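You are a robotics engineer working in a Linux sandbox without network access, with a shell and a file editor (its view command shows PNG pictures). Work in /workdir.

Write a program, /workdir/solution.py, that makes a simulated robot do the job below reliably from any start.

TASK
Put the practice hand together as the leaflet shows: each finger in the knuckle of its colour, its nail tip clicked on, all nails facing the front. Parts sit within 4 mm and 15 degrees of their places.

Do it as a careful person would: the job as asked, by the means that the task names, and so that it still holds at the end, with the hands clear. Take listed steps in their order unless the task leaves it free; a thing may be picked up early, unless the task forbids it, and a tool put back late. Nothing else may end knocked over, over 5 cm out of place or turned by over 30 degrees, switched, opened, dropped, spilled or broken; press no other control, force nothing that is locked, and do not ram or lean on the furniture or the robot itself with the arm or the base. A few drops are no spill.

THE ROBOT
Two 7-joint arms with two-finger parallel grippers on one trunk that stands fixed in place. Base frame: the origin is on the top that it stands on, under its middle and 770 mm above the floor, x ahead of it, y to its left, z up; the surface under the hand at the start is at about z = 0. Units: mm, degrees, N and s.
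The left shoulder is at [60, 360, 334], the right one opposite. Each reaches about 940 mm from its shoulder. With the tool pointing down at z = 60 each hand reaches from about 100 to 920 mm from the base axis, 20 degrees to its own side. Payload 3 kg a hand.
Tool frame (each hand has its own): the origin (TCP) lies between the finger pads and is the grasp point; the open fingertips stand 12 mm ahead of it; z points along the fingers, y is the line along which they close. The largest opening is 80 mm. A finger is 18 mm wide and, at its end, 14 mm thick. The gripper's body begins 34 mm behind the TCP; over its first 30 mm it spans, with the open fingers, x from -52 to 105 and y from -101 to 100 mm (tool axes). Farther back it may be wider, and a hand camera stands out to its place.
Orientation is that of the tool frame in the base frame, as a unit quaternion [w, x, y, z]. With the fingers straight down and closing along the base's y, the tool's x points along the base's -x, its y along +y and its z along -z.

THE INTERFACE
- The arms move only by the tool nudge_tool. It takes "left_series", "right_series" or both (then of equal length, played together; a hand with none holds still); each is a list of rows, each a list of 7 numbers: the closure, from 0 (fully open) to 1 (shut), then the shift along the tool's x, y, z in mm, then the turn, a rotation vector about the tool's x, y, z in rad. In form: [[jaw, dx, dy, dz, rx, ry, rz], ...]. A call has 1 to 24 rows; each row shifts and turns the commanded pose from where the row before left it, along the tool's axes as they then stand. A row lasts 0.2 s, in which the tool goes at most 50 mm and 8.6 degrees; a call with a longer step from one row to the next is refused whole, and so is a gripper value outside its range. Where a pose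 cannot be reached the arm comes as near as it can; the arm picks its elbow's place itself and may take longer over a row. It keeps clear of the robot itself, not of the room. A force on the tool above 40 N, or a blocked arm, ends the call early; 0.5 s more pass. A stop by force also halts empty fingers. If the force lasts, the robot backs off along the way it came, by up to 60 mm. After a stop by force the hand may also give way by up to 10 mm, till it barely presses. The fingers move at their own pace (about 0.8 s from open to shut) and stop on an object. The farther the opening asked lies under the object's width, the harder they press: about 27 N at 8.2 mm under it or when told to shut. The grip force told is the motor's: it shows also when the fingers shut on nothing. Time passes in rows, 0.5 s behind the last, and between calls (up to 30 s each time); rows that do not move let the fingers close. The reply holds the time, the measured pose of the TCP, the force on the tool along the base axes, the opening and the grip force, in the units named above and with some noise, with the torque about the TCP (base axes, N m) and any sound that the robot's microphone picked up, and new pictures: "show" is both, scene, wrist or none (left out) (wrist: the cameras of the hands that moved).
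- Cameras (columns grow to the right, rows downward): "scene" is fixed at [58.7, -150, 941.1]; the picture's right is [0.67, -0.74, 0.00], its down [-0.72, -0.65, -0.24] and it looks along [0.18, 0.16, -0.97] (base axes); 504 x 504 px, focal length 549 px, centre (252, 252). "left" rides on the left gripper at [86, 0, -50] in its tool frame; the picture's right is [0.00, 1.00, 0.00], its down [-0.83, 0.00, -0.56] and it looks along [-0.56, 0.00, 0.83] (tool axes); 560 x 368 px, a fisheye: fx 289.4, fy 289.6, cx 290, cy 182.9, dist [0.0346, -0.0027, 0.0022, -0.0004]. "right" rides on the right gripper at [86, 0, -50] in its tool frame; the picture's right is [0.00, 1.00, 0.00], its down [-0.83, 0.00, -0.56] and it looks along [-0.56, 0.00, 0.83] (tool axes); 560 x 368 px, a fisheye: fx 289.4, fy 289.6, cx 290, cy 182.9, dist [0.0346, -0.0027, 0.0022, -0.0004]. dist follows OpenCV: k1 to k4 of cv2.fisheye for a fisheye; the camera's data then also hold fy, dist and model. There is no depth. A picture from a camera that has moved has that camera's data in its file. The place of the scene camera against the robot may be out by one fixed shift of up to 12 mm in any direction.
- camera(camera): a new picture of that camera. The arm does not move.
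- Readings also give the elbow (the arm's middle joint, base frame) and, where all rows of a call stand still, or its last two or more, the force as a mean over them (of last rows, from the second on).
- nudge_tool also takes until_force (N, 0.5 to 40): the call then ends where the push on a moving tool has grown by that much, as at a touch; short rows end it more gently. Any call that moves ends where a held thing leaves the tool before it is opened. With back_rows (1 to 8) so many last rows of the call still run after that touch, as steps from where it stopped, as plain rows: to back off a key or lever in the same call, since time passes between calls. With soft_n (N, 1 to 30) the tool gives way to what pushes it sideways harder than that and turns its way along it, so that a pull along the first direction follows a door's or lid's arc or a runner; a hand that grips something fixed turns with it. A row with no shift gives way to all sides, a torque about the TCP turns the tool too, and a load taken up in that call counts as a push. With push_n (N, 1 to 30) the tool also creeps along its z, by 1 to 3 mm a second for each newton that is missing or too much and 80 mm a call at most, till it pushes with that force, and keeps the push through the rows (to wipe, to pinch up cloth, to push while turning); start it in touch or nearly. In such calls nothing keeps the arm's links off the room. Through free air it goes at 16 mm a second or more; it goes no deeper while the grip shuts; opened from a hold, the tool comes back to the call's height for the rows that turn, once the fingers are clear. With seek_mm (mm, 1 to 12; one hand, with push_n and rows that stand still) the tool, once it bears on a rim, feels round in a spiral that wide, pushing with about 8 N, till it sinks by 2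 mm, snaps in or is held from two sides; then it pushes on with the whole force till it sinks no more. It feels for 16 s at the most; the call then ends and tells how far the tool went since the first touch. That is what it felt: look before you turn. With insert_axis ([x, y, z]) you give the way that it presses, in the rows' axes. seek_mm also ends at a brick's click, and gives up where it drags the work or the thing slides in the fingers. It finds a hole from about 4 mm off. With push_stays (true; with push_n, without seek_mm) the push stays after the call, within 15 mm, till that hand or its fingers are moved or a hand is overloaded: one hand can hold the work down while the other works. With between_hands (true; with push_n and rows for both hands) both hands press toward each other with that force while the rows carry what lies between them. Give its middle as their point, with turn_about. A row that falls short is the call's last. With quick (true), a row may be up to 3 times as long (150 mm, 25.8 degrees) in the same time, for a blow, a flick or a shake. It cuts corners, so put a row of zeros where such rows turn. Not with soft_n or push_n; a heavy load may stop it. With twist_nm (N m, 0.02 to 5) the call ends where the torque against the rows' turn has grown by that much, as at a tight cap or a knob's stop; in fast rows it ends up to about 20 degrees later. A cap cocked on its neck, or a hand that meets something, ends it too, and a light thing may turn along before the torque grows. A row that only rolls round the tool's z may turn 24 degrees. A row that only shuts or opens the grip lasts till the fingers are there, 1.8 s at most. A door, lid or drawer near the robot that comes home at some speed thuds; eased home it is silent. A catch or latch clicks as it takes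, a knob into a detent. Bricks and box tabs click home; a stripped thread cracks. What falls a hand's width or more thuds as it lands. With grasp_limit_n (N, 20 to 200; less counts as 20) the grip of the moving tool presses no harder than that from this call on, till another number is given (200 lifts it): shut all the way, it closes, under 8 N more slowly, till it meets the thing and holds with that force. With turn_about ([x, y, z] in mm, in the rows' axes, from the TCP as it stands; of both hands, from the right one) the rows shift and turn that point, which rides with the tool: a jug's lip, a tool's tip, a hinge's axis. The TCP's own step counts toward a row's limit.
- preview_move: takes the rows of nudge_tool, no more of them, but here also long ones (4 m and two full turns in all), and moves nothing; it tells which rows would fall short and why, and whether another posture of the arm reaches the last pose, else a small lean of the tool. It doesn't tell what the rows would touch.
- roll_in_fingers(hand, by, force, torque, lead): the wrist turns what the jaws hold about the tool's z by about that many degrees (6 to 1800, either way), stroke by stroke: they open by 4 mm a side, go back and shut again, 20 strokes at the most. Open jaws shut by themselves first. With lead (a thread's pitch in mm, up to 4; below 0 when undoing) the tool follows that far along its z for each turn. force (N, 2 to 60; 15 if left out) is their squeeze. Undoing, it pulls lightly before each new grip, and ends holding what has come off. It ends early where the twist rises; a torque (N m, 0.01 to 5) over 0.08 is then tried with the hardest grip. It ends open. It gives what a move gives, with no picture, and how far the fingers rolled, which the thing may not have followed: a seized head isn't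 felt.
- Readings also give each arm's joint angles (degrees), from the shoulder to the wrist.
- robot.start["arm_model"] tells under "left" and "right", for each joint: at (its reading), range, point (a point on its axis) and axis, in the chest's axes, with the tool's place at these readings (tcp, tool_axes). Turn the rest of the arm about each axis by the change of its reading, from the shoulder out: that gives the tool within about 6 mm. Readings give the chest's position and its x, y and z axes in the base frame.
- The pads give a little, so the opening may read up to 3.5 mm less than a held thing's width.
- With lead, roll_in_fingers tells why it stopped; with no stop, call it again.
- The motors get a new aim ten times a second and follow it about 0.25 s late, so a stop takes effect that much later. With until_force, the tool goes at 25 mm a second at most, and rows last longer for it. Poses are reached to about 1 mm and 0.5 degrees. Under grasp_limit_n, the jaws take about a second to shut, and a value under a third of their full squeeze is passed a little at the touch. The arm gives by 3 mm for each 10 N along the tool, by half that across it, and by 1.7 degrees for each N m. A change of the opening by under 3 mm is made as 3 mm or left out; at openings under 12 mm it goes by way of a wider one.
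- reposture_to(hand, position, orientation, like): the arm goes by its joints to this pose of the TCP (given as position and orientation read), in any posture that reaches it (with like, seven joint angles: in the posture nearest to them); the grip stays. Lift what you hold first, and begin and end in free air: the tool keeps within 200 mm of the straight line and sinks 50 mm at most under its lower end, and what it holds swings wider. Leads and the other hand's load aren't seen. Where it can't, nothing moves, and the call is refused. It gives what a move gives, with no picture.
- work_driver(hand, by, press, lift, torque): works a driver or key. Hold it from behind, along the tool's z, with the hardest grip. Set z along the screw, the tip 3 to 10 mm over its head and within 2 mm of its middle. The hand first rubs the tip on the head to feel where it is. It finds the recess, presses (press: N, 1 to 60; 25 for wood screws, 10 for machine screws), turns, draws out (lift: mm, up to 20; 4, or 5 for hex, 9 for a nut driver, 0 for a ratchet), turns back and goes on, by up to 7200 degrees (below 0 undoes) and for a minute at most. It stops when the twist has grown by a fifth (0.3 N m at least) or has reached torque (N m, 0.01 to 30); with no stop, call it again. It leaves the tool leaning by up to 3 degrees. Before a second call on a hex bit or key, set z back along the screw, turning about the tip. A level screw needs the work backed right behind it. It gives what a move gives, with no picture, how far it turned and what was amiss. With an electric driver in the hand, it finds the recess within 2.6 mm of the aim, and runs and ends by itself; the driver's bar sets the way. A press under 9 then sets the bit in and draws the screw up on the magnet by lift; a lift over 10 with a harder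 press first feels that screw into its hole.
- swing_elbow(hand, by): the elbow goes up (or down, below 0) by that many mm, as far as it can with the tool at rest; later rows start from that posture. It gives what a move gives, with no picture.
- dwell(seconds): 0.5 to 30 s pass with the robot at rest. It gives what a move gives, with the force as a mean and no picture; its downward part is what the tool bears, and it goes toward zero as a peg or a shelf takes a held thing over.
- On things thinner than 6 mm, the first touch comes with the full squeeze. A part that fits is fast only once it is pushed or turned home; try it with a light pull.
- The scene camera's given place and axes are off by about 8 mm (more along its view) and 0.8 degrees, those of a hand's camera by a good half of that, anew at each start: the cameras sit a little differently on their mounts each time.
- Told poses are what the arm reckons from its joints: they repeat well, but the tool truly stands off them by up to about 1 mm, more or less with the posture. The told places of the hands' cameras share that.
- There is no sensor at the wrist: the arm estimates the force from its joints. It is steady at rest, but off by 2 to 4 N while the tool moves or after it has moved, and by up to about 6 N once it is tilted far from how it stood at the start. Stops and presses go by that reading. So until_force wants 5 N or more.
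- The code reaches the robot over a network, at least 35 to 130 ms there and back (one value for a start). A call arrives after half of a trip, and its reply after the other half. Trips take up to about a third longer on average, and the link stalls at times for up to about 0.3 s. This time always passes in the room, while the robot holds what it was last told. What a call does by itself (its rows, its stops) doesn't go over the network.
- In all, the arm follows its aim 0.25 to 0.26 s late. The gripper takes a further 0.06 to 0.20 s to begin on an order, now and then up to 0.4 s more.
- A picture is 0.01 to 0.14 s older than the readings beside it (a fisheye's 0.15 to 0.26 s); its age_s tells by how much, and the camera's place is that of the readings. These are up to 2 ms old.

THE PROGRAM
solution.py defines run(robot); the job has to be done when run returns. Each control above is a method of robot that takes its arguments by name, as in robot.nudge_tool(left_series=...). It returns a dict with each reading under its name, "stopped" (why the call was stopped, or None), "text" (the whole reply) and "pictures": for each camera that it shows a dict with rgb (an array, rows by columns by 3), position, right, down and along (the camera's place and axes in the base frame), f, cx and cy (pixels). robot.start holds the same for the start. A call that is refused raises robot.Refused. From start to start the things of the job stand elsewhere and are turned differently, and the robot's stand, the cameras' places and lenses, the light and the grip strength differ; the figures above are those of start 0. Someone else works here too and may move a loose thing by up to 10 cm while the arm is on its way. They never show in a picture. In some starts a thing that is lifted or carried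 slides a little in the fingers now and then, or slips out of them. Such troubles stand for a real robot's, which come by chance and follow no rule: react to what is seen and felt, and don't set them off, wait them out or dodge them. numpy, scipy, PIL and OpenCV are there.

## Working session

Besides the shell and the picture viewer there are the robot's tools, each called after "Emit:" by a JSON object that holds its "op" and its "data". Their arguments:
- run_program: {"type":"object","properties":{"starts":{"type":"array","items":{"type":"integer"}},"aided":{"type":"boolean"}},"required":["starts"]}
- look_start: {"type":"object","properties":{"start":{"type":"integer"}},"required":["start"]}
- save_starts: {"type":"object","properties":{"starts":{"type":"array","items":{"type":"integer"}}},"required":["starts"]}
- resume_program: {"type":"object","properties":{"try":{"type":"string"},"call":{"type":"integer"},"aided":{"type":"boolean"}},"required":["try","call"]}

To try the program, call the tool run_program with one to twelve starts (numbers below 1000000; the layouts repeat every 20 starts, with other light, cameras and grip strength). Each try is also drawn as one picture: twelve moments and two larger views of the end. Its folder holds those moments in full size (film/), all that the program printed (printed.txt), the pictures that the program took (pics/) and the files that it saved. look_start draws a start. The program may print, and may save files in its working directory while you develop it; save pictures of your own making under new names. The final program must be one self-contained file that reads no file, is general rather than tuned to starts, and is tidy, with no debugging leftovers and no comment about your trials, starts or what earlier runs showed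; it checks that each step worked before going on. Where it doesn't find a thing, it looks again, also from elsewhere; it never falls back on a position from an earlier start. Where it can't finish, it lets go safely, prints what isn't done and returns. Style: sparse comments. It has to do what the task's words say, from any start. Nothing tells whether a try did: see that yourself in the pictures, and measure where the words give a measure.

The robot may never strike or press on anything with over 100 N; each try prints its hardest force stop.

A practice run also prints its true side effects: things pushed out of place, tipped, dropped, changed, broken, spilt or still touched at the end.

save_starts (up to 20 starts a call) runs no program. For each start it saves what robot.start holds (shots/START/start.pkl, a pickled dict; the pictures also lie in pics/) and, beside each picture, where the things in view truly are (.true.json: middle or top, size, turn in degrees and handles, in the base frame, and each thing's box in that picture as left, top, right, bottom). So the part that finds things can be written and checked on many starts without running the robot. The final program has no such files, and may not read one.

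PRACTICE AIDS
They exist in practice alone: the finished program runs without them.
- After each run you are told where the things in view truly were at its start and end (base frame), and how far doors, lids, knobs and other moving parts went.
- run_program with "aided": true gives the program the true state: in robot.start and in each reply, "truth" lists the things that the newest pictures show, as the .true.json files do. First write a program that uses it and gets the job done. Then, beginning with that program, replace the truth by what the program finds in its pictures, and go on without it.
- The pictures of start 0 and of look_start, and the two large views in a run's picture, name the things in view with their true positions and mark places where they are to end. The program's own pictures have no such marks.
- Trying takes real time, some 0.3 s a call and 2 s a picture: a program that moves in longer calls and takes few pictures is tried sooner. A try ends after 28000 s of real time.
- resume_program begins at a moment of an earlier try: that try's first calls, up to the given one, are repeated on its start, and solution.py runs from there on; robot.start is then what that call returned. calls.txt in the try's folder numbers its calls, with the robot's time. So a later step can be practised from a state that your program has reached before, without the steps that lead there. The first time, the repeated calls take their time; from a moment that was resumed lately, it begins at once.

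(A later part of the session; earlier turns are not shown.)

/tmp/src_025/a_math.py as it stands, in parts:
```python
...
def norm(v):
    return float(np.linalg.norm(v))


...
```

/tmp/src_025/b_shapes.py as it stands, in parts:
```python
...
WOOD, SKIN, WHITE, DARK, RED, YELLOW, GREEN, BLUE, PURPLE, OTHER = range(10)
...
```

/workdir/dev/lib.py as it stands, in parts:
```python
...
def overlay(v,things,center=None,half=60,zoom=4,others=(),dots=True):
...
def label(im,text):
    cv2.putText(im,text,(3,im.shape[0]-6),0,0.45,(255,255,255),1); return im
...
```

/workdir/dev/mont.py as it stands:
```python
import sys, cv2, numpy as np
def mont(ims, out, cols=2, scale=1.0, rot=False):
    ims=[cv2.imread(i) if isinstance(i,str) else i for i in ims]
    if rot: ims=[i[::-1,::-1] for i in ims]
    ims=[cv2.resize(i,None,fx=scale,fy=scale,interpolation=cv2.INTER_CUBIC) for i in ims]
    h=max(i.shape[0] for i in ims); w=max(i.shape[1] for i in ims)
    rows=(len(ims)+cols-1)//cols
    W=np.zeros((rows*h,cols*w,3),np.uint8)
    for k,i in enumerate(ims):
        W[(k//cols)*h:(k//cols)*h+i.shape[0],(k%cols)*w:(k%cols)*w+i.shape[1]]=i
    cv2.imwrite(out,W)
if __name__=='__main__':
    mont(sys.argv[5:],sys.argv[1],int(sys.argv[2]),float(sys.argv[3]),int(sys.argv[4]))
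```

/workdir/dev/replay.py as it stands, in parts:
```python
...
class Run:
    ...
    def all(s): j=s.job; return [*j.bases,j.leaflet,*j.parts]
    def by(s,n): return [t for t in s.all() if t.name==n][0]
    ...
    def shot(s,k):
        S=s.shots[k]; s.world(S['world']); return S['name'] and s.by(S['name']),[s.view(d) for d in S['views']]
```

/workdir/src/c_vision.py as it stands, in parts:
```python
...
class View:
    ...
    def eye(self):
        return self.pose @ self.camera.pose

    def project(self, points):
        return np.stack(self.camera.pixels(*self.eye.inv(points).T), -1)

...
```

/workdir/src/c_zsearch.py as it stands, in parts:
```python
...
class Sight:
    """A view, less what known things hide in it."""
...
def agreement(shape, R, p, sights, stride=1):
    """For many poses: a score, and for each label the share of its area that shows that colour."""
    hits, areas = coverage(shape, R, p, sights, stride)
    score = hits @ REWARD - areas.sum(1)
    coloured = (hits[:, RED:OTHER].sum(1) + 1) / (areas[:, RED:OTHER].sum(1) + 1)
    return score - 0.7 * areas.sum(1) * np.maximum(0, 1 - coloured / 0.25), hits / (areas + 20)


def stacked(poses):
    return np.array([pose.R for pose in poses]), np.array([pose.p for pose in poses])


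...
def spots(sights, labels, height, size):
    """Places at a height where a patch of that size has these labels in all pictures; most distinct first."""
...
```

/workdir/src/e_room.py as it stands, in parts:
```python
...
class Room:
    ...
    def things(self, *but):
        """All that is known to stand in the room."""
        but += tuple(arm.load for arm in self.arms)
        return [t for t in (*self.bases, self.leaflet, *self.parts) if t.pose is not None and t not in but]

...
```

```bash
cd /workdir && cat src/f_plan.py src/g_survey.py
```

```text
# Planning: where to look from, how to take hold and where to hand over.

Grasp = namedtuple("Grasp", "cost pose opening")
Pick = namedtuple("Pick", "cost route grasp")
Handover = namedtuple("Handover", "cost giving taking grasp")
HOVER, JAW_ROOM, STAGGER = 36.0, 12.0, 23.5


def axial_grasps(part, height):
    """Grasps that take a part from its top, closing about front to back. The camera should see a tip's nail."""
    def cost(side, skew):
        wrong_side = 0.04 * abs(part.digit.fan) * (side * part.digit.x < 0)
        return wrong_side + (((skew - 24) / 30) ** 2 if part.is_tip else (skew / 40) ** 2)

    return sorted((Grasp(cost(side, skew), shift(z=height) @ turn(Z, 90 + side * (90 - skew)) @ DOWN,
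                         2 * part.radius + JAW_ROOM) for side in (-1, 1) for skew in (0, 18, -18, 36, -36)),
                  key=lambda grasp: grasp.cost)


def from_above(part, height, opening, skew, lean, roll):
    """A tool pose on a lying part; unskewed, it closes across the part with the camera toward its foot."""
    down = unit(-part.pose.R[2] * (1, 1, 0))
    pose = Pose(R=np.c_[-Z, np.cross(down, -Z), down]) @ turn(Z, skew) @ turn(Y, lean) @ turn(X, roll)
    fingertips = pose(box((-9.5, 9.5), (-opening / 2 - 14.5, opening / 2 + 14.5), (11.5,)))
    lift = ((fingertips @ down).max() - part.radius + 1.5) / (pose.R[:, 2] @ down)
    return shift(z=height) @ backed(pose, max(0, lift)) if lift < 9 else None


def cross_grasps(part):
    """Grasps on a lying part that leave its top free for the other gripper."""
    opening = 2 * part.radius + JAW_ROOM
    ways = [(0, -12, 0), (0, 0, 0.3), (0, -22, 0.3), (180, 12, 0.3), (180, 22, 0.5)]
    grasps = [Grasp(cost + abs(roll) / 15, from_above(part, part.top_hold - STAGGER - abs(lean) / 10, opening,
                                                      skew, lean, roll), opening)
              for skew, lean, cost in ways for roll in (0, 6, -6)]
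    return [grasp for grasp in grasps if grasp.pose]


def moving_grasps(part):
    """Grasps on a lying part that only serve to move it: across, askew or by its ends."""
    low, high = (0, TIP_BODY) if part.is_tip else (-ROOT_PEG, part.length + TOP_PEG)
    ways = [(0, part.length / 2, 2 * part.radius + JAW_ROOM, 0)]
    if high - low < 62:
        ways.append((90, (low + high) / 2, high - low + JAW_ROOM, 0.5))
    if part.length > 30:
        ways += [(skew, part.length / 2, 2.5 * part.radius + 2 * JAW_ROOM, 1) for skew in (35, -35)]
    grasps = [Grasp(cost + abs(lean) / 30, from_above(part, height, opening, skew + flip, lean, 0), opening)
              for skew, height, opening, cost in ways for flip in (0, 180) for lean in (0, 12, -12, 24, -24, 34)]
    return [grasp for grasp in grasps if grasp.pose]


def cheapest(options):
    return min(filter(None, options), key=lambda option: option[0], default=None)


class Planner(Room):
    def __init__(self, robot):
        super().__init__(robot)
        self.random = np.random.default_rng(0)
        self.daring = 0.0

    def whim(self):
        """A random cost, so that a plan that failed is not chosen again and again."""
        return self.daring * self.random.random()

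    def hidden(self, eye, points, things):
        """The share of the points that things hide from an eye."""
        rays, distance = unit(points - eye), np.linalg.norm(points - eye, axis=1)
        hits = [piece.hit(t.pose.inv(eye), rays @ t.pose.R) for t in things for piece in t.shape.pieces]
        return np.mean(np.min(hits + [distance], axis=0) < distance - 2)

    def viewpoints(self, target, distance, arms=None, across=np.zeros(3)):
        """Routes on which free arms look at a target from two sides, if possible across a direction."""
        options = []
        for arm, yaw in itertools.product([arm for arm in arms or self.arms if not arm.load], range(0, 360, 30)):
            for pitch in (15, 0):
                axes = turn(Z, yaw) @ DOWN @ turn(Y, pitch)
                pose = Pose(target - axes(arm.camera.pose((0, 0, distance))), axes.R)
                if self.room_gap(arm.tools(pose), self.obstacles(), 30) >= 30:
                    route = self.route(arm, [pose])
                    if route:
                        hidden = self.hidden(pose(arm.camera.pose.p), target + SIDES[::9] * 8, self.things(*self.parts))
                        cost = route.cost + 2 * hidden + 3 * (pose.R[:, 0] @ across) ** 2 + self.whim()
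                        options.append((cost, yaw, route))
                        break
        chosen = []
        for _, yaw, route in sorted(options, key=lambda option: option[0]):
            if len(chosen) < 2 and all(abs((yaw - other + 180) % 360 - 180) > 80 for other, _ in chosen):
                chosen.append((yaw, route))
        return sorted((route for _, route in chosen), key=lambda route: (route.arm.side, route.q[6]))

    def approach(self, arm, part, pose, grasp, hover):
        """A route down to a part at a pose, with the jaws opened round it."""
        def gap(poses):
            return self.room_gap([arm.gripper(p, grasp.opening) for p in poses], self.obstacles(part), 8)

        tool = pose @ grasp.pose
        low, below = backed(tool, hover), grasp.pose.inv(part.shape.corners)[:, 2].max()
        tightest = gap([tool, backed(tool, hover / 2), low])
        if tightest < 0.5 or not self.route(arm, [low, tool]):
            return None
        entries = [self.raised(low, below), self.raised(low, below, -tool.R[:, 2]), Pose(low.p + 50 * Z, low.R),
                   backed(low, 40)]
        for cost, high in zip((0, 0, 0.6, 1), entries):
            route = gap(between(low, high)) > min(7, tightest) and self.route(arm, [high, low, tool])
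            if route:
                return route._replace(cost=route.cost + cost + (8 - tightest) / 8 + self.whim())

    def picks(self, part, grasps):
        """All ways to pick up a part with these grasps, cheapest first."""
        routes = [(self.approach(arm, part, part.pose, grasp, HOVER), grasp) for grasp in grasps for arm in self.arms]
        return sorted((Pick(route.cost + grasp.cost, route, grasp) for route, grasp in routes if route),
                      key=lambda pick: pick.cost)

    def place_route(self, arm, part, grasp):
        seat = self.hand.pose @ part.seat
        route = self.approach(arm, part, seat, grasp, part.travel + 20)
        if route:
            mouth = seat(lathe([(1 + TOP_PEG * part.is_tip, 6)], 8))
            eye = (seat @ shift(z=part.travel + 5) @ grasp.pose)(arm.camera.pose.p)
            return route._replace(cost=route.cost + 3 * self.hidden(eye, mouth, self.things(part)))

    def plan(self, part):
        return self.plan_standing(part) if part.standing else self.plan_lying(part)

    def plan_standing(self, part):
        """The best pick after which the same arm can put a standing part in."""
        best = None
        for pick in self.picks(part, axial_grasps(part, part.deep_hold)):
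            place = (not best or pick.cost < best.cost) and self.place_route(pick.route.arm, part, pick.grasp)
            if place:
                best = cheapest([best, pick._replace(cost=pick.cost + place.cost)])
        return best

    def plan_lying(self, part):
        """The best pick of a lying part after which the other arm can take it over."""
        return next((pick for pick in self.picks(part, cross_grasps(part))[:8]
                     if self.plan_handover(pick.route.arm, part, pick.grasp.pose.inv)), None)

    def plan_handover(self, giver, part, hold):
        """Where the other arm takes a part by its top out of the giver's grasp."""
        taker, holding = self.other(giver), giver.gripper(hold.inv, 2 * part.radius)
        grasps = []
        for grasp in axial_grasps(part, part.top_hold):
            gap = min(holding.gap(taker.gripper(backed(grasp.pose, d), grasp.opening), 3) for d in (0, 20))
            place = gap > 0.8 and self.place_route(taker, part, grasp)
            if place:
                grasps.append(grasp._replace(cost=grasp.cost + place.cost + (3 - gap) / 3))
        grasps.sort(key=lambda grasp: grasp.cost)
        side, back = np.sign(giver.chain.shoulder[1]), -hold.inv.R[:, 2]
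        giver_up = turn(Z, -90 - np.degrees(np.arctan2(back[1], back[0])))
        meetings = [(abs(tilt - 45) / 40 + abs(heading) / 50 + abs(spin) / 50 + abs(x - 400) / 200 + z / 300 - 0.9,
                     shift(x, 0, z) @ turn(Z, 90 * (1 + side) + heading) @ turn(X, -tilt) @ turn(Z, spin) @ giver_up)
                    for tilt in (45, 25, 65) for heading in (0, 35, -35) for spin in (0, 35, -35)
                    for x in (330, 400, 470) for z in (270, 330)]
        best = None
        for cost, place in sorted(meetings, key=lambda meeting: meeting[0]):
            if not grasps or best and best.cost < cost + grasps[0].cost + 1:
                break
            tool = place @ hold.inv
            if self.room_gap([giver.gripper(tool, 40), part.at(place)], self.obstacles(part), 25) < 25:
                continue
            giving = self.route(giver, [backed(tool, 50), tool])
            for grasp in grasps[:4] if giving else []:
                tool = place @ grasp.pose
                if self.room_gap([taker.gripper(tool, 40)], self.obstacles(part), 25) >= 25:
                    taking = self.route(taker, [backed(tool, 90), backed(tool, HOVER), tool], giving.last_q)
                    if taking and self.arm_gap(giver, giving.q, taking.last_q) > 0:
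                        total = cost + grasp.cost + giving.cost + taking.cost + self.whim()
                        best = cheapest([best, Handover(total, giving, taking, grasp)])
        return best

    def clearings(self, arm, part, grasp):
        """Routes on which an arm can set a part down in the open: upright if held by its top, else lying."""
        pose = DOWN @ grasp.pose.inv
        axis = pose.R[:, 2]
        level = Z if axis[2] > 0.8 else unit(axis * (1, 1, 0))
        pose = Pose(R=Rotation.align_vectors([level], [axis])[0].as_matrix()) @ pose
        pose = shift(*-pose(part.shape.centre)[:2], 0.5 - pose(part.shape.corners)[:, 2].min()) @ pose
        grid = np.array([(x, y, 10) for x in range(260, 480, 30) for y in range(-330, 331, 30)], float)
        room = np.min([t.shape.tree.query(t.pose.inv(grid))[0] - 60 * (t in (self.hand, self.leaflet))
                       for t in self.things(part)], axis=0)
        for spot in grid[np.argsort(-np.minimum(room, 70) + np.abs(grid[:, 1]) / 50)[:12]]:
            for heading in self.random.permutation(range(0, 360, 45)):
                route = self.approach(arm, part, shift(*spot[:2]) @ turn(Z, heading) @ pose, grasp, HOVER)
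                if route:
                    yield route


# Finding out where everything is.

OVERVIEWS = [[(320, 0), (290, 230), (290, -230)], [(400, 130), (400, -130), (240, 0)], [(330, 330), (330, -330)]]
SWEEPS = [[(x, y) for y in range(-360, 361, 180)] for x in (290, 430, 170)] + [[(520, 0), (560, 330), (560, -330)]]
SLIDING = leeway((8, 8, 0.3), (0.1, 0.1, 5))
STEADY = leeway((1.5, 1.5, 0.02), (0.02, 0.02, 0.7), shift(z=110))
WOBBLING = leeway((0.8, 0.8, 0.4), (2, 2, 3), shift(z=-ROOT_PEG / 2))


def resting(part):
    if part.standing:
        return leeway((3, 3, 1), (0.7, 0.7, 15))
    up = unit(part.pose.R[2] * (1, 1, 0))
    return leeway((3, 1, 3), (1.5, 8, 20), Pose(part.length / 2 * Z, np.c_[np.cross(up, Z), up, Z]))


def is_there(thing, views, others):
    """Tells whether the views show a thing's main colour where it should be, or hardly show that place."""
    hits, areas = coverage(thing.shape, *stacked([thing.pose]), [Sight(view, others) for view in views])
    label = SKIN if isinstance(thing, Part) else DARK
    dbg('shares', thing.name, hits[0, label], areas[0, label], (hits[0, label] + 100) / (areas[0, label] + 100))
    return hits[0, label] + 100 > 0.4 * (areas[0, label] + 100)


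def close_views(point, views):
    """The views that show a point from near by, nearest first."""
    def shows(view):
        pixel = view.project(point)
        return (np.abs(pixel - view.camera.size / 2) < view.camera.size / 2 - 35).all()

    near = [view for view in views if norm(view.eye.p - point) < 270 and shows(view)]
    return sorted(near, key=lambda view: norm(view.eye.p - point))


class Surveyor(Planner):
    surveyed = False

    def tour(self, routes):
        views = []
        for route in sorted(routes, key=lambda route: route.arm.side):
            try:
                self.take_over(route)
                views.append(route.arm.look())
            except Trouble as trouble:
                print(trouble)
        return views

    def look_at(self, targets, distance):
        return self.tour([route for target in targets for route in self.viewpoints(np.array(target), distance)])

    def follow_hand(self):
        for part in self.parts:
            if part.seated:
                part.pose = self.hand.pose @ part.seat

    def survey(self):
        """Finds all things anew; while a part is held, only the large ones."""
        self.park_both()
        self.hand.pose = self.leaflet.pose = None
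        views = []
        for places in OVERVIEWS:
            views += self.look_at([(x, y, 0) for x, y in places], 410)
            if self.locate_bases(views):
                break
        else:
            raise Trouble("the hand, the block and the board are not all to be seen")
        free_handed = not any(arm.load for arm in self.arms)
        routes = [route for arm in self.arms for route in self.viewpoints(self.hand.pose((0, 0, 130)), 210, [arm])]
        if free_handed:
            routes += self.viewpoints(self.block.pose((0, 0, 45)), 200) + self.viewpoints(self.board.pose((0, 0, 25)), 200)
        views += self.tour(routes)
        self.calibrate(views)
        if free_handed:
            self.locate_parts(views)
        self.surveyed = True
        dbg('survey', self, views)

    def locate_bases(self, views):
        poses = find_bases(self.bases, views)
        dbg('bases', list(poses))
        if len(poses) < len(self.bases):
            return False
        hand, block, board = self.bases
        for base in self.bases:
            base.pose = poses[base.name]
        cameras = {arm.camera: leeway(4, 0.6) for arm in self.arms if not arm.load}
        refine_best([{}, {block: board.pose, board: block.pose}], {block: SLIDING, board: SLIDING, **cameras},
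                    views, [], (12, 8, 4, 2))
        either_way = polished(hand, *stacked([hand.pose, hand.pose @ turn(Z, 180)]),
                              [Sight(view, []) for view in views], (4, 4, 0, 4, 0))
        dbg('either way', [match.score for match in either_way])
        hand.pose = max(either_way, key=lambda match: match.score).thing.pose
        met = refine({**dict.fromkeys(self.bases, SLIDING), **cameras}, views, [], (6, 4, 3, 2))
        dbg('bases met', met)
        self.follow_hand()
        self.leaflet.pose = find_leaflet(self.leaflet, views, self.things(self.leaflet)).get(self.leaflet.name)
        return True

    def calibrate(self, views):
        """Fits the cameras' places on the grippers together with the bases."""
        free = {**dict.fromkeys(self.bases, SLIDING), **{arm.camera: leeway(4, 0.6) for arm in self.arms if not arm.load}}
        others = self.things(*self.bases)
        refine(free, views, others, (6, 4))
        met = refine({**free, **dict.fromkeys(views, leeway(0.3, 0.06))}, views, others, (3, 2, 2))
        dbg('calibrated', met, [arm.camera.told.step_to(arm.camera.pose) * (1, 1, 1, 57, 57, 57) for arm in self.arms])
        self.follow_hand()

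    def locate_parts(self, views):
        """Finds the parts that are not seen in their seats: from near by, and all over the table if some are missing."""
        missing = [part for part in self.parts
                   if not (part.seated and is_there(part, close_views(part.centre, views), self.things(part)))]
        decoys, visited, sweeps = [], [], iter(SWEEPS)
        while missing:
            poses = find_parts(missing, views, self.things(*missing) + decoys, self.bases)
            for part in missing:
                part.pose = poses.get(part.name)
            found = [part for part in missing if part.pose]
            targets = [part.centre for part in found if len(close_views(part.centre, views)) < 2
                       and all(norm(part.centre - other) > 30 for other in visited)]
            dbg('parts', len(found), len(missing), len(targets))
            if targets:
                visited += targets
                views += self.look_at(targets, 190)
            elif found:
                for part in found:
                    if self.confirm(part, views, 0.35):
                        part.seated = False
                        missing.remove(part)
                    else:
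                        decoys.append(part.at(poses[part.name]))
            elif places := next(sweeps, None):
                views += self.look_at([(x, y, 0) for x, y in places], 270)
            else:
                break
        for part in missing:
            if not part.seated:
                part.pose = self.hand.pose @ part.seat @ shift(z=7 * part.is_tip)
                self.confirm(part, views, 0.55)
        self.follow_hand()

    def confirm(self, part, views, least):
        """Keeps a part's pose only if enough of its edges are seen."""
        met = self.fit_part(part, resting(part), close_views(part.centre, views)[:3])
        dbg('confirm', part.name, met, part.centre.round())
        if met < least:
            part.pose = None
        return met >= least

    def fit_part(self, part, spread, views):
        """Fits a part that is roughly known; tells the share of its edges that were met."""
        others = self.things(part)
        if part.is_tip:
            return refine({part: spread}, views, others, (6, 4, 3, 2))
        before = part.pose
        distinct = read_turn(part, spread, views, others)
        dbg('turn', part.name, distinct, (before.inv @ part.pose).angle)
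        return refine({part: leeway((1, 1, 0.5), (0.5, 0.5, 8))}, views, others, (2, 1.5))
```

```bash
cd /workdir && cat src/h_job.py; cat dev/dbg.py dev/build.sh dev/sum.py dev/replay.py dev/t51.py
```

```text
# The job.

TOUCH = 6
FINGER_PUSHES, TIP_PUSHES = [(TOUCH, 5), (14, 7)], [(18, 5), (26, 9)]
PECKS = [(0, 0, 0), (0, 0, 0), (0, 0, 9), (0, 0, -9), (1, 0, 0), (-1, 0, 0), (0, 1, 0), (0, -1, 0)]


def spun_like(pose, model):
    """The pose, spun about its own z to be as near to the model as it can."""
    R = pose.R.T @ model.R
    return pose @ turn(Z, np.degrees(np.arctan2(R[1, 0] - R[0, 1], R[0, 0] + R[1, 1])))


def jaw_frame(hold):
    """A frame on a held part: at the TCP's height, with y across the jaws and z along the part."""
    across = unit(hold.R[1] * (1, 1, 0))
    return Pose(hold.inv.p * Z, np.c_[np.cross(across, Z), across, Z])


def settled(hold):
    """How a part comes to lie when the jaws shut on it: midway between them, and flat on both."""
    frame, along = jaw_frame(hold), unit(hold.R[:, 2] * (1, 0, 1))
    return Pose(hold(frame.p) * (1, 0, 1), np.c_[np.cross(Y, along), Y, along]) @ frame.inv


class Job(Surveyor):
    def work(self):
        for arm in self.arms:
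            arm.line(Pose(arm.aim.p + (-40, 0, max(0, 380 - arm.aim.p[2])), arm.aim.R))
        self.assemble()
        self.finish()

    def assemble(self):
        for _ in range(120):
            try:
                if not self.surveyed:
                    self.retreat()
                    self.survey()
                if not self.step():
                    return
            except Trouble as trouble:
                print(trouble)
                dbg('trouble', self)
                self.surveyed = False
                self.daring += 0.5
            if self.daring > 4:
                return

    def step(self):
        """Does the next thing to do; tells whether there was one."""
        for arm in self.arms:
            if arm.load:
                self.insert(arm) if arm.hold.R[2, 2] < -0.9 else self.hand_over(arm)
                return True
        due = [f for f in self.fingers if not f.seated] or [t for t in self.tips if not t.seated]
        if not due:
            return self.inspect()
        due = sorted((part for part in due if part.pose), key=lambda part: part.is_tip and not part.standing)
        for part in due:
            pick = self.plan(part)
            if pick:
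                self.fetch(part, pick)
                return True
        for part in due:
            if self.relocate(part):
                return True
        raise Trouble("no part that is due can be found and reached")

    def fetch(self, part, pick, snug=True):
        arm, (high, hover, _) = pick.route.arm, pick.route.poses
        dbg('fetch', part.name, arm.side, pick.cost, part.standing)
        self.take_over(pick.route)
        arm.jaws(pick.grasp.opening)
        planned, views = part.pose, [arm.look()]
        if not is_there(part, views, self.things(part)):
            raise Trouble(f"the {part.name} is not where it was")
        arm.go(hover, until_force=15)
        views.append(arm.look())
        met = self.fit_part(part, resting(part), views)
        dbg('fit', part, views, met, planned.step_to(part.pose) * (1, 1, 1, 57, 57, 57))
        if met < 0.3:
            raise Trouble(f"the {part.name} is not as it was")
        tool = (part.pose if part.standing else spun_like(part.pose, planned)) @ pick.grasp.pose
        change = (planned @ pick.grasp.pose).inv @ tool
        if norm(change.p) < 4 and change.angle < 20:
            self.grip(arm, part, tool, snug)
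            arm.load = part
            arm.go(backed(tool, HOVER), 8, settle=0)
        arm.go(high)
        if arm.load and snug:
            self.fit_load(arm, arm.look())
        return bool(arm.load)

    def grip(self, arm, part, tool, snug=True):
        arm.go(arm.line_up(tool, (HOVER - 5, HOVER - 10), np.zeros(3)), 3, until_force=TOUCH + 2)
        arm.jaws(0)
        dbg('grip', arm.opening - 2 * part.radius, arm.pose.step_to(tool)[:3], arm.force)
        if arm.opening < 2 * part.radius - 4 or snug and arm.opening > 2 * part.radius + 2:
            raise Trouble(f"the {part.name} is not well between the jaws")
        arm.hold = arm.first_hold = settled(arm.pose.inv @ part.pose) if snug else arm.pose.inv @ part.pose

    def fit_load(self, arm, view):
        """Finds how the part lies in the jaws. Mostly it can only have slid along its axis and spun about it."""
        part, others = arm.load, self.things()
        known = spun_like(arm.first_hold @ shift(z=(arm.first_hold.inv @ arm.hold).p[2]), arm.hold)
        frame = jaw_frame(known)

        def fit(spread, slides, tilts):
            guesses = [{part: view.pose @ known @ frame @ turn(Y, tilt) @ shift(z=slide) @ turn(Z, spin) @ frame.inv}
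                       for slide in slides for tilt in tilts for spin in (0, 15, -15)]
            refine_best(guesses, {part: spread}, [view], others, (6, 3, 2))
            return refine({part: spread}, [view], others, (1.5,)), view.pose.inv @ part.pose

        met, hold = fit(leeway((0.25, 0.3, 3), (0.3, 0.5, 10), frame), (0, -4), (0,))
        if met < 0.55:
            better, moved = fit(leeway((2, 0.3, 3), (0.3, 5, 10), frame), (4, 0, -4, -8, -12), (0, 12, -12))
            dbg('loose', met, better)
            if better > met + 0.08:
                met, hold, arm.first_hold = better, moved, moved
        part.pose = view.pose @ hold
        dbg('load', part, [view], met, (arm.first_hold @ frame).step_to(hold @ frame) * (1, 1, 1, 57, 57, 57))
        if met < 0.25:
            raise Trouble(f"the {part.name} is not seen in the {arm.side} hand")
        arm.hold = hold

    def hand_over(self, giver):
        part, taker = giver.load, self.other(giver)
        plan = self.plan_handover(giver, part, giver.hold)
        if not plan:
            return self.set_down(giver)
        dbg('handover', part.name, plan.cost, plan.giving.poses[-1].p, plan.taking.poses[-1].p)
        self.take_over(plan.giving)
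        giver.go(plan.giving.poses[-1])
        self.travel(plan.taking)
        taker.jaws(plan.grasp.opening)
        views = [taker.look()]
        taker.go(plan.taking.poses[1])
        views.append(taker.look())
        part.pose = giver.pose @ giver.hold
        for view in views:
            view.carried.append(giver.gripper())
        met = self.fit_part(part, leeway(2, (1.5, 1.5, 15)), views)
        dbg('fit', part, views, met, (giver.pose @ giver.hold).step_to(part.pose) * (1, 1, 1, 57, 57, 57))
        if met < 0.3:
            raise Trouble(f"the {part.name} is not seen in the {giver.side} hand")
        giver.hold = giver.first_hold = spun_like(giver.hold, giver.pose.inv @ part.pose)
        tool = part.pose @ plan.grasp.pose
        if (plan.taking.poses[-1].inv @ tool).angle > 10:
            return taker.go(plan.taking.poses[0])
        self.grip(taker, part, tool)
        giver.load, taker.load = None, part
        giver.jaws(2 * part.radius + JAW_ROOM)
        giver.go(plan.giving.poses[0])
        self.fit_load(taker, taker.look())

    def insert(self, arm):
        part = arm.load
        grasp = Grasp(0, arm.hold.inv, 2 * part.radius + JAW_ROOM)
        route = self.place_route(arm, part, grasp)
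        if not route:
            return self.set_down(arm)
        self.take_over(route)
        views = []
        for height in (20, 7):
            tool, seen = self.aim_at_seat(arm, views)
            if not seen:
                raise Trouble(f"the place of the {part.name} is not where it was")
            arm.go(backed(tool, part.travel + height), 2 * height, until_force=15)
        for x, y, spin in PECKS:
            tool, _ = self.aim_at_seat(arm, views)
            if self.push_in(arm, tool @ arm.hold @ shift(x, y) @ turn(Z, spin)):
                break
            views = []
        else:
            if not self.daring:
                raise Trouble(f"the {part.name} does not go in")
            arm.go(backed(arm.aim, HOVER), 12)
            return self.set_down(arm)
        arm.jaws(grasp.opening)
        arm.load, part.seated, self.daring = None, True, 0.0
        self.follow_hand()
        arm.go(backed(arm.aim, HOVER), 12)
        view = arm.look()
        dbg('seated', part, [view])
        if not is_there(part, [view], self.things(part)):
            raise Trouble(f"the {part.name} is not seen in its place")
        self.rise(arm)

    def aim_at_seat(self, arm, views):
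        """Looks at the held part and at what receives it; tells where the tool has to go, and whether that was seen."""
        part, before = arm.load, self.hand.pose
        views.append(arm.look())
        self.fit_load(arm, views[-1])
        met = refine({self.hand: STEADY}, views[-3:], self.things(self.hand), (6, 4, 3, 2))
        dbg('base', self.hand, views[-1:], met, before.step_to(self.hand.pose) * (1, 1, 1, 57, 57, 57))
        self.follow_hand()
        seat = self.hand.pose @ part.seat
        if part.is_tip:
            finger = self.fingers[self.tips.index(part)]
            met = (met + refine({finger: WOBBLING}, views[-3:], self.things(finger), (6, 4, 3, 2))) / 2
            dbg('base', finger, views[-1:], met, seat.step_to(finger.pose @ shift(z=finger.length)) * (1, 1, 1, 57, 57, 57))
            seat = finger.pose @ shift(z=finger.length)
        seen = met > max(0.35, 0.53 - 0.1 * self.daring) and is_there(self.hand, views, self.things(self.hand))
        if not seen:
            self.hand.pose = before
            seat = before @ part.seat
        self.follow_hand()
        return seat @ arm.hold.inv, seen

    def push_in(self, arm, seat):
        """Lowers the held part to its seat; if it does not go home, lifts it off again."""
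        def short():
            return seat.inv((arm.pose @ arm.hold).p)[2]

        part, tool = arm.load, seat @ arm.hold.inv
        foot = arm.hold((0, 0, 0 if part.is_tip else -ROOT_PEG))
        aim = arm.line_up(tool, [part.travel + height for height in (5, 3, 1.2)], foot)
        for force, depth in TIP_PUSHES if part.is_tip else FINGER_PUSHES:
            arm.line(backed(aim, -depth), 1.2, until_force=force)
            home = "snap" in arm.text if part.is_tip else short() < 3
            if not home and force > TOUCH:
                self.fit_load(arm, arm.look())
            dbg('down', short(), arm.pose.step_to(tool) * (1, 1, 1, 57, 57, 57), arm.force, home)
            if home or short() > part.travel - 2:
                break
        home = home or short() < 1
        arm.go(backed(aim, arm.pose.step_to(tool)[2] + (0 if home else part.travel + 6 - short())), 4)
        return home

    def relocate(self, part):
        """Moves a part that cannot be taken as it lies into the open."""
        grasps = axial_grasps(part, part.deep_hold) if part.standing else moving_grasps(part)
        for pick in self.picks(part, grasps)[:4]:
            if next(self.clearings(pick.route.arm, part, pick.grasp), None):
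                if self.fetch(part, pick, snug=False):
                    self.set_down(pick.route.arm)
                return True
        return False

    def set_down(self, arm):
        """Puts the held part on the table, in the open."""
        part, grasp = arm.load, Grasp(0, arm.hold.inv, min(80, arm.opening + JAW_ROOM))
        routes = list(itertools.islice(self.clearings(arm, part, grasp), 8))
        if not routes:
            raise Trouble(f"there is no room to put the {part.name} down")
        route = next((route for route in routes if self.plan(part.at(route.poses[-1] @ arm.hold))), routes[0])
        dbg('set down', part.name, route.poses[-1].p)
        high, hover, tool = route.poses
        self.take_over(route)
        arm.go(hover, until_force=15)
        arm.line(backed(tool, -1), 3, until_force=TOUCH)
        arm.jaws(grasp.opening)
        arm.load, part.pose, self.surveyed = None, arm.pose @ arm.hold, False
        self.daring += 0.5
        arm.go(hover, 8, settle=0)
        arm.go(high)

    def inspect(self):
        """Checks all seats once more; tells whether work is left."""
        self.locate_parts(self.tour(self.viewpoints(self.hand.pose((0, 0, 160)), 220, across=self.hand.pose.R[:, 0])))
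        return not all(part.seated for part in self.parts)

    def retreat(self):
        for arm in self.arms:
            if not arm.load:
                arm.jaws(max(32, min(80, arm.opening + JAW_ROOM * (arm.jaw == 1))))
            if np.abs(arm.q - REST).max() > 0.2 and arm.aim.p[2] < 350:
                arm.line(backed(arm.aim, HOVER), 12)

    def finish(self):
        try:
            self.retreat()
            for arm in self.arms:
                if arm.load:
                    self.set_down(arm)
        except Trouble as trouble:
            print(trouble)
        self.park_both()
        left = [part.name for part in self.parts if not part.seated]
        print("not in place: " + ", ".join(left) if left else "the practice hand is complete")


def run(robot):
    Job(robot).work()


import pickle, time, traceback
np.set_printoptions(suppress=True, precision=2, linewidth=220)
FROM = None
_LOG = open('log.txt', 'w'); _SHOTS = []; _T0 = time.time(); _STATE = {'calls': 0, 'clock': 0, 'truth': {}, 'job': None}


def _overlay(v, things, centre, half=60, zoom=3):
    c = np.round(v.project(centre)).astype(int)
    M = np.array([[zoom, 0, -zoom * (c[0] - half)], [0, zoom, -zoom * (c[1] - half)]], float)
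    im = cv2.warpAffine(np.ascontiguousarray(v.rgb[..., ::-1]), M, (2 * half * zoom,) * 2, flags=cv2.INTER_CUBIC)
    for t in things:
        o = v.outline(t, [x for x in _STATE['job'].things() if x.name != t.name])
        for u in o.pixels if o else []:
            x, y = np.round(M @ np.r_[u, 1]).astype(int)
            if 0 <= x < im.shape[1] and 0 <= y < im.shape[0]: im[y, x] = (255, 255, 0)
    return im[::-1, ::-1].copy()


def _pv(v): return dict(rgb=v.rgb, cells=v.cells, pose=(v.pose.p, v.pose.R), side=[a.side for a in _STATE['job'].arms if a.camera is v.camera][0],
                        carried=[(t.name, t.pose.p, t.pose.R, getattr(t, 'opening', None)) for t in v.carried], opening=v.opening)


def _world():
    j = _STATE['job']
    return dict(things={t.name: (t.pose.p, t.pose.R) for t in (*j.bases, j.leaflet, *j.parts) if t.pose is not None},
                seated=[p.name for p in j.parts if p.seated],
                arms=[dict(cam=(a.camera.pose.p, a.camera.pose.R), q=a.q, pose=(a.pose.p, a.pose.R), aim=(a.aim.p, a.aim.R), jaw=a.jaw, wood=list(a.camera.wood), opening=a.opening, load=a.load and a.load.name,
                           hold=a.hold and (a.hold.p, a.hold.R), first=a.first_hold and (a.first_hold.p, a.first_hold.R)) for a in j.arms])


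def dbg(tag, *args):
    out = []
    thing = next((a for a in args if isinstance(a, Thing)), None)
    views = next((a for a in args if isinstance(a, list) and a and isinstance(a[0], View)), None)
    for a in args:
        if isinstance(a, Thing): out.append(a.name)
        elif isinstance(a, (float, np.floating)): out.append('%.2f' % a)
        elif a is views or isinstance(a, Room): pass
        else: out.append(str(a)[:200])
    n = ''
    if views or tag == 'trouble':
        n = '#%d' % len(_SHOTS)
        _SHOTS.append(dict(tag=tag, name=thing and thing.name, views=[_pv(v) for v in views or []], world=_world()))
        if thing:
            c = thing.pose((0, 0, 125)) if thing is _STATE['job'].hand else thing.centre
            cv2.imwrite('s%03d_%s.jpg' % (len(_SHOTS) - 1, tag), _overlay(views[-1], [thing], c, 90 if thing is _STATE['job'].hand else 75, 2 if thing is _STATE['job'].hand else 3))
    if tag == 'trouble':
        import sys
        out.append(str(sys.exc_info()[1]) + ' @ ' + ' '.join('%s:%d' % (f.name, f.lineno) for f in traceback.extract_tb(sys.exc_info()[2])))
        _STATE['troubles'] = _STATE.get('troubles', 0) + 1
    if tag == 'survey':
        j = _STATE['job']
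        out += ['\n     %s %s z%.2f yaw%.0f' % (t.name, t.centre.round(1), t.pose.R[2, 2], np.degrees(np.arctan2(t.pose.R[1, 0], t.pose.R[0, 0]))) for t in j.things()]
    print('c%d t%.0f r%.0f %s%s' % (_STATE['calls'], _STATE['clock'], time.time() - _T0, tag, n), *out, file=_LOG, flush=True)
    if tag == 'trouble' and _STATE['troubles'] >= _STATE.get('strict', 5): raise SystemExit


class _Spy:
    def __init__(s, robot):
        s._r = robot; s.start = robot.start; s.Refused = robot.Refused

    def __getattr__(s, k):
        f = getattr(s._r, k)

        def call(**kw):
            o = f(**kw); _STATE['calls'] += 1; _STATE['clock'] = o.get('clock', _STATE['clock'])
            if o.get('stopped') and 'as much as was asked' not in o['stopped'] or 'heard' in o['text'] or 'out of reach' in o['text']:
                dbg('  !' + k, o['stopped'], [l for l in o['text'].split('\n') if 'heard' in l or 'reach' in l])
            return o
        return call


_view_init = View.__init__
def _vi(self, picture, arm):
    _view_init(self, picture, arm); self.opening = arm.opening
View.__init__ = _vi


def run(robot):
    job = _STATE['job'] = RESUME(robot, *FROM) if FROM else Job(_Spy(robot))
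    try:
        SETUP(job)
        job.work()
    except SystemExit:
        print('too many troubles')
    except Exception:
        print(traceback.format_exc()[-900:])
    finally:
        dbg('end')
        pickle.dump(dict(shots=_SHOTS, world=_world(), start={k: v for k, v in job.arms[0].robot.start.items() if k != 'truth'}), open('data.pkl', 'wb'))


def SETUP(job):
    pass


def RESUME(robot, name, shot):
    """Dev only: a job in the state of a shot of an earlier run."""
    import glob
    D = pickle.load(open(glob.glob('/workdir/runs/%s*' % name)[0] + '/data.pkl', 'rb'))
    now = robot.start
    spy = _Spy(robot); spy.start = D['start']
    job = _STATE['job'] = Job(spy)
    W = D['shots'][shot]['world']
    things = {t.name: t for t in (*job.bases, job.leaflet, *job.parts)}
    for n, t in things.items():
        t.pose = Pose(*W['things'][n]) if n in W['things'] else None
        if t in job.parts: t.seated = n in W['seated']
    for a, w in zip(job.arms, W['arms']):
        a.camera.pose = Pose(*w['cam']); a.read(now); a.aim = Pose(*w['aim']) if 'aim' in w and norm(w['pose'][0] - a.pose.p) < 0.3 else a.pose
        a.camera.wood = list(w.get('wood', []))
        a.load = w['load'] and things[w['load']]; a.hold = w['hold'] and Pose(*w['hold']); a.first_hold = w.get('first') and Pose(*w['first'])
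        a.jaw = w.get('jaw', 1 if a.load else 1 - a.opening / 80)
    return job
#!/bin/sh
cd /workdir; cat src/*.py "$@" > solution.py
import sys,glob,re
for d in sorted(sum((glob.glob(f'/workdir/runs/{a}*') for a in sys.argv[1:]),[])):
    try: L=open(d+'/log.txt').read().split('\n')
    except Exception: print(d,'no log'); continue
    print('==',d.split('/')[-1], [l for l in L if l][-1][:40], 'surveys',sum(' survey#' in l for l in L),'downs',sum(' down ' in l and 'set down' not in l for l in L),'seated',sum(' seated#' in l for l in L))
    for l in L:
        if 'trouble' in l or 'set down' in l or ('  !' in l and 'heard: snap' not in l) or ' loose ' in l: print('   ',l[:260])
from lib import *
class Run:
    def __init__(s,name):
        s.dir=glob.glob(f'/workdir/runs/{name}*')[0]; s.D=pickle.load(open(s.dir+'/data.pkl','rb'))
        r=Rb(); r.start=s.D['start']; s.job=Job(r); s.shots=s.D['shots']
    def all(s): j=s.job; return [*j.bases,j.leaflet,*j.parts]
    def by(s,n): return [t for t in s.all() if t.name==n][0]
    def world(s,W):
        j=s.job
        for t in s.all():
            t.pose=Pose(*W['things'][t.name]) if t.name in W['things'] else None
            if t in j.parts: t.seated=t.name in W['seated']
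        for a,w in zip(j.arms,W['arms']):
            a.camera.pose=Pose(*w['cam']); a.q=w['q']; a.pose=a.aim=Pose(*w['pose']); a.opening=w['opening']
            a.load=w['load'] and s.by(w['load']); a.hold=w['hold'] and Pose(*w['hold']); a.first_hold=w.get('first') and Pose(*w['first'])
    def view(s,d):
        v=View.__new__(View); arm=s.job.arms[d['side']=='right']; v.camera=arm.camera; v.rgb=d['rgb']; v.cells=d['cells']; v.arm=arm
        v.pose=v.told=Pose(*d['pose']); v.contrast=v.rgb.astype(np.float32)@OPPONENT.T
        v.carried=[arm.gripper(Pose(p,R),d['opening'] if i==0 else 18) if n=='gripper' else s.by(n).at(Pose(p,R)) for i,(n,p,R,_) in enumerate(d['carried'])]
        return v
    def shot(s,k):
        S=s.shots[k]; s.world(S['world']); return S['name'] and s.by(S['name']),[s.view(d) for d in S['views']]
from replay import *
i=0
for n in ('025_start1','025_start3','025_start7','025_start15'):
    r=Run(n); j=r.job
    for k,S in enumerate(r.shots):
        if S['tag']!='survey': continue
        i+=1
        if i%2!=int(sys.argv[1]): continue
        _,views=r.shot(k); old={p.name:p.pose and p.centre for p in j.parts}
        j.locate_bases([v for v in views if v.eye.p[2]>325][:6])
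        free={**dict.fromkeys(j.bases,SLIDING),**{a.camera:leeway(4,.6) for a in j.arms}}
        refine(free,views[:14],j.things(*j.bases),(4,2))
        held=[a.load for a in j.arms]; loose=[p for p in j.parts if not p.seated and p not in held]
        out=''
        for m in (14,len(views)):
            t0=time.time(); poses=find_parts(loose,views[:m],j.things(*loose),j.bases); out+=' |%d %.0fs'%(m,time.time()-t0)
            for p in loose:
                c=poses[p.name](p.shape.centre) if p.name in poses else None
                if c is None or old[p.name] is None or norm(c-old[p.name])>6: out+=' %s:%s/%s'%(p.name.replace(' nail','').replace('finger','f'),None if c is None else c.round().astype(int),None if old[p.name] is None else old[p.name].round().astype(int))
        print(n,k,out,flush=True)
```

```bash
cd /workdir/dev && cat lib.py && (timeout 560 python3 t51.py 0 > /tmp/t51_0.txt 2>&1 & timeout 560 python3 t51.py 1 > /tmp/t51_1.txt 2>&1; wait; cat /tmp/t51_0.txt /tmp/t51_1.txt)
```

```text
import pickle,glob,sys,time,os
os.environ['OMP_NUM_THREADS']='1'; os.environ['OPENBLAS_NUM_THREADS']='1'
sys.path.insert(0,'/workdir/dev')
from mont import mont
def dbg(*a):
    if os.environ.get("DBG") and a[0] in os.environ["DBG"].split(","): print("   ",*[x for x in a if not isinstance(x,(Thing,Room)) and not (isinstance(x,list) and x and isinstance(x[0],View))])
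for f in sorted(glob.glob('/workdir/src/*.py')): exec(compile(open(f).read(),f,'exec'))
np.set_printoptions(suppress=True,precision=2,linewidth=200)
class Rb: pass
def mkroom(D):
    r=Rb(); r.start=D['start']; return Room(r)
def mkview(room,l):
    arm=room.arms[l['side']=='right']; keep=arm.pose,arm.opening
    arm.pose=Pose(l['p'],l['R']); arm.opening=l['opening']
    v=View(l['pic'],arm); v.tag=l.get('tag'); v.side=l['side']; arm.pose,arm.opening=keep
    return v
def load(s):
    D=pickle.load(open(f'/workdir/ds/{s}.pkl','rb')); room=mkroom(D)
    return D,room,[mkview(room,l) for l in D['log']]
def ps(p): return '%s %s'%(p.p.round(2),np.degrees(p.rotvec).round(2))
def yaw_of(p): return np.degrees(np.arctan2(p.R[1,0],p.R[0,0]))
def wrap(a): return (a+180)%360-180
def overlay(v,things,center=None,half=60,zoom=4,others=(),dots=True):
    c=np.round(v.project(center)).astype(int) if center is not None else np.array([280,184])
    hx,hy=(half,half) if center is not None else (280,184)
    M=np.array([[zoom,0,-zoom*(c[0]-hx)],[0,zoom,-zoom*(c[1]-hy)]],float)
    im=cv2.warpAffine(np.ascontiguousarray(v.rgb[...,::-1]),M,(int(2*hx*zoom),int(2*hy*zoom)),flags=cv2.INTER_CUBIC)
    for t in things:
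        o=v.outline(t,[x for x in list(things)+list(others) if x is not t])
        if o:
            for u in o.pixels:
                x,y=np.round(M@np.r_[u,1]).astype(int); k=2 if zoom>2 else 1
                if 0<=x<im.shape[1]-1 and 0<=y<im.shape[0]-1: im[y:y+k,x:x+k]=(255,255,0)
    return im[::-1,::-1].copy()
def label(im,text):
    cv2.putText(im,text,(3,im.shape[0]-6),0,0.45,(255,255,255),1); return im
PAL=np.array([(0,110,170),(190,190,255),(255,255,255),(70,70,70),(0,0,255),(0,255,255),(0,255,0),(255,80,0),(255,0,200)],float)
def classes(v): return (np.moveaxis(chances()[:9,v.cells],0,-1)@PAL).astype(np.uint8)[::-1,::-1].copy()
025_start1 70  |14 5s index f:None/None thumb f:None/[347 369  10] little tip:[ 292 -275   31]/[ 294 -277   24] |38 13s index f:None/None little tip:[ 292 -275   31]/[ 294 -277   24]
025_start1 120  |14 5s index f:None/None little f:None/[307 273  29] thumb f:None/[346 369  10] |38 12s index f:None/None little f:None/[307 273  29] thumb f:None/[346 369  10]
025_start3 49  |14 5s index f:None/[267  55 150] |34 11s index f:None/[267  55 150]
025_start3 56  |14 5s index f:None/[472 211  34] |27 9s index f:None/[472 211  34]
025_start3 119  |14 4s |14 4s
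025_start7 0  |14 6s |16 6s
025_start7 81  |14 4s middle f:None/[440 139  10] |27 8s middle f:None/[440 139  10]
025_start7 156  |14 4s little f:None/[440 181  30] |19 5s little f:None/[440 181  30]
025_start7 190  |14 4s little f:None/[222 -55 134] |36 10s little f:None/[222 -55 134]
025_start7 218  |14 4s little f:None/[440 181  30] |14 4s little f:None/[440 181  30]
025_start15 59  |14 5s index f:None/None ring tip:[ 289 -121    9]/None little tip:[ 338 -301   20]/[ 288 -121    9] |38 12s index f:None/None thumb f:None/[319 289  31] ring tip:[ 288 -120   10]/None little tip:[ 338 -301   21]/[ 288 -121    9]
025_start15 133  |14 4s index f:None/[401  29  11] |20 6s
025_start15 190  |14 3s little f:None/[255 -66 133] little tip:None/[250 -80 273] |33 6s little f:None/[255 -66 133] little tip:None/[250 -80 273]
025_start1 0  |14 6s |22 9s
025_start1 96  |14 5s index f:None/None thumb f:None/[347 369  10] |37 11s index f:None/None
025_start3 0  |14 6s little tip:None/[ 292 -309   32] |14 6s little tip:None/[ 292 -309   32]
025_start3 52  |14 5s index f:None/[267  55 146] |34 11s index f:None/[267  55 146]
025_start3 93  |14 4s little f:None/None |35 10s little f:None/None
025_start3 142  |14 4s |34 8s
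025_start7 23  |14 6s middle f:None/None |40 14s middle f:None/None
025_start7 105  |14 5s middle f:None/[440 139  10] little f:None/[469 271  30] thumb f:None/[170 171  25] |23 7s middle f:None/[440 139  10] little f:None/[469 271  30]
025_start7 160  |14 4s little f:None/[359 -85   9] thumb f:None/[170 171  24] |16 5s little f:None/[359 -85   9]
025_start7 193  |14 4s little f:None/[442 178  29] |21 6s little f:None/[442 178  29]
025_start15 0  |14 6s ring tip:[ 288 -120   10]/None little tip:[ 338 -301   20]/[ 288 -121   10] |40 15s ring tip:[ 288 -120    9]/None little tip:[ 338 -301   21]/[ 288 -121   10]
025_start15 85  |14 4s index f:None/None little f:None/[439 121  29] little tip:[ 342 -308   19]/[ 338 -301   21] |39 12s index f:None/None little f:None/[439 121  29]
025_start15 186  |14 2s little f:None/[116 355  26] thumb tip:[ 240 -197   22]/[ 241 -196   14] |33 4s thumb tip:[ 240 -197   22]/[ 241 -196   14]
```

```bash
cd /workdir/dev && cat t53.py; cat > t60.py <<'E'
from replay import *
cases=[('025_start7',156,'little finger',(440,181,30)),('025_start7',81,'middle finger',(440,139,10)),('025_start3',56,'index finger',(472,211,34)),('025_start15',85,'little finger',(439,121,29)),('025_start7',160,'little finger',(359,-85,9)),('025_start1',120,'thumb finger',(346,369,10))]
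ims=[]
for n,k,name,c in cases:
    r=Run(n); j=r.job; _,views=r.shot(k); c=np.array(c,float); p=r.by(name); old=p.pose
    held=[a.load for a in j.arms]; loose=[q for q in j.parts if not q.seated and q not in held]
    sights=[Sight(v,j.things(*loose)) for v in views]
    out=[]
    for h in (9,27):
        f=spots(sights,[SKIN,RED,YELLOW,GREEN,BLUE,PURPLE],h,16)
        d=np.linalg.norm(f[:,:2]-c[:2],axis=1); out.append((len(f),int(d.argmin()),round(d.min())))
    sc,sh=agreement(p.shape,*stacked([old]),sights)
    print(n,k,name,out,sc.round(),sh[0,[SKIN,WHITE,p.digit.colour]],len(views),[ (h and h.name) for h in held])
    near=sorted([v for v in views if (np.abs(v.project(c)-(280,184))<(260,170)).all()],key=lambda v:norm(v.eye.p-c))
    for v in near[:2]+near[-1:]:
        ims.append(label(overlay(v,[p],c,40,3),'%s %d %.0f'%(n[4:],k,norm(v.eye.p-c))))
cv2.imwrite('/workdir/v/a.png',np.vstack([np.hstack(ims[i:i+6]) for i in range(0,len(ims),6)]))
E
python3 t60.py
```

```text
from replay import *
C=[('025_start1',70,(440,238,35),'index finger'),('025_start15',0,(288,-121,9),'ring nail tip'),('025_start15',85,(403,29,9),'index finger'),('025_start3',49,(472,211,34),'index finger'),('025_start3',93,(470,210,9),'little finger'),('025_start7',23,(440,180,10),'middle finger'),('025_start7',160,(359,-85,9),'little finger')]
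for n,k,c,name in C:
    r=Run(n); j=r.job; _,views=r.shot(k); c=np.array(c,float); part=r.by(name)
    j.locate_bases([v for v in views if v.eye.p[2]>325][:6])
    held=[a.load for a in j.arms]; loose=[p for p in j.parts if not p.seated and p not in held]
    for m in (14,len(views)):
        sights=[Sight(v,j.things(*loose)) for v in views[:m]]
        out=''
        for h in (9,27):
            f=spots(sights,[SKIN,RED,YELLOW,GREEN,BLUE,PURPLE],h,16); d=np.linalg.norm((f-c)[:,:2],axis=1)
            out+=' h%d n%d rank%d d%.0f'%(h,len(f),d.argmin(),d.min())
        groups=[(R,p+np.r_[c[:2],0]) for R,p in stances(part,False)]
        ms=search(part,groups,sights,(2.5,2.5,.7,10,15),2)
        print(n,name,m,out,['%.0f sk%.2f c%.2f z%.1f'%(x.score,x.shares[SKIN],x.shares[part.digit.colour],x.thing.pose.R[2,2]) for x in ms],flush=True)
025_start7 156 little finger [(52, 0, 2), (48, 11, 4)] [943.] [0.62 0.3  0.41] 19 [None, None]
025_start7 81 middle finger [(62, 2, 11), (45, 7, 11)] [10118.] [0.71 0.75 0.82] 27 [None, 'little finger']
025_start3 56 index finger [(43, 24, 5), (41, 7, 1)] [2274.] [0.64 0.25 0.75] 27 [None, None]
025_start15 85 little finger [(46, 1, 2), (34, 5, 1)] [2681.] [0.65 0.38 0.33] 39 [None, None]
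025_start7 160 little finger [(58, 0, 10), (43, 26, 4)] [5413.] [0.68 0.7  0.7 ] 16 [None, None]
025_start1 120 thumb finger [(39, 0, 2), (30, 9, 12)] [5677.] [0.59 0.58 0.95] 38 [None, None]
```

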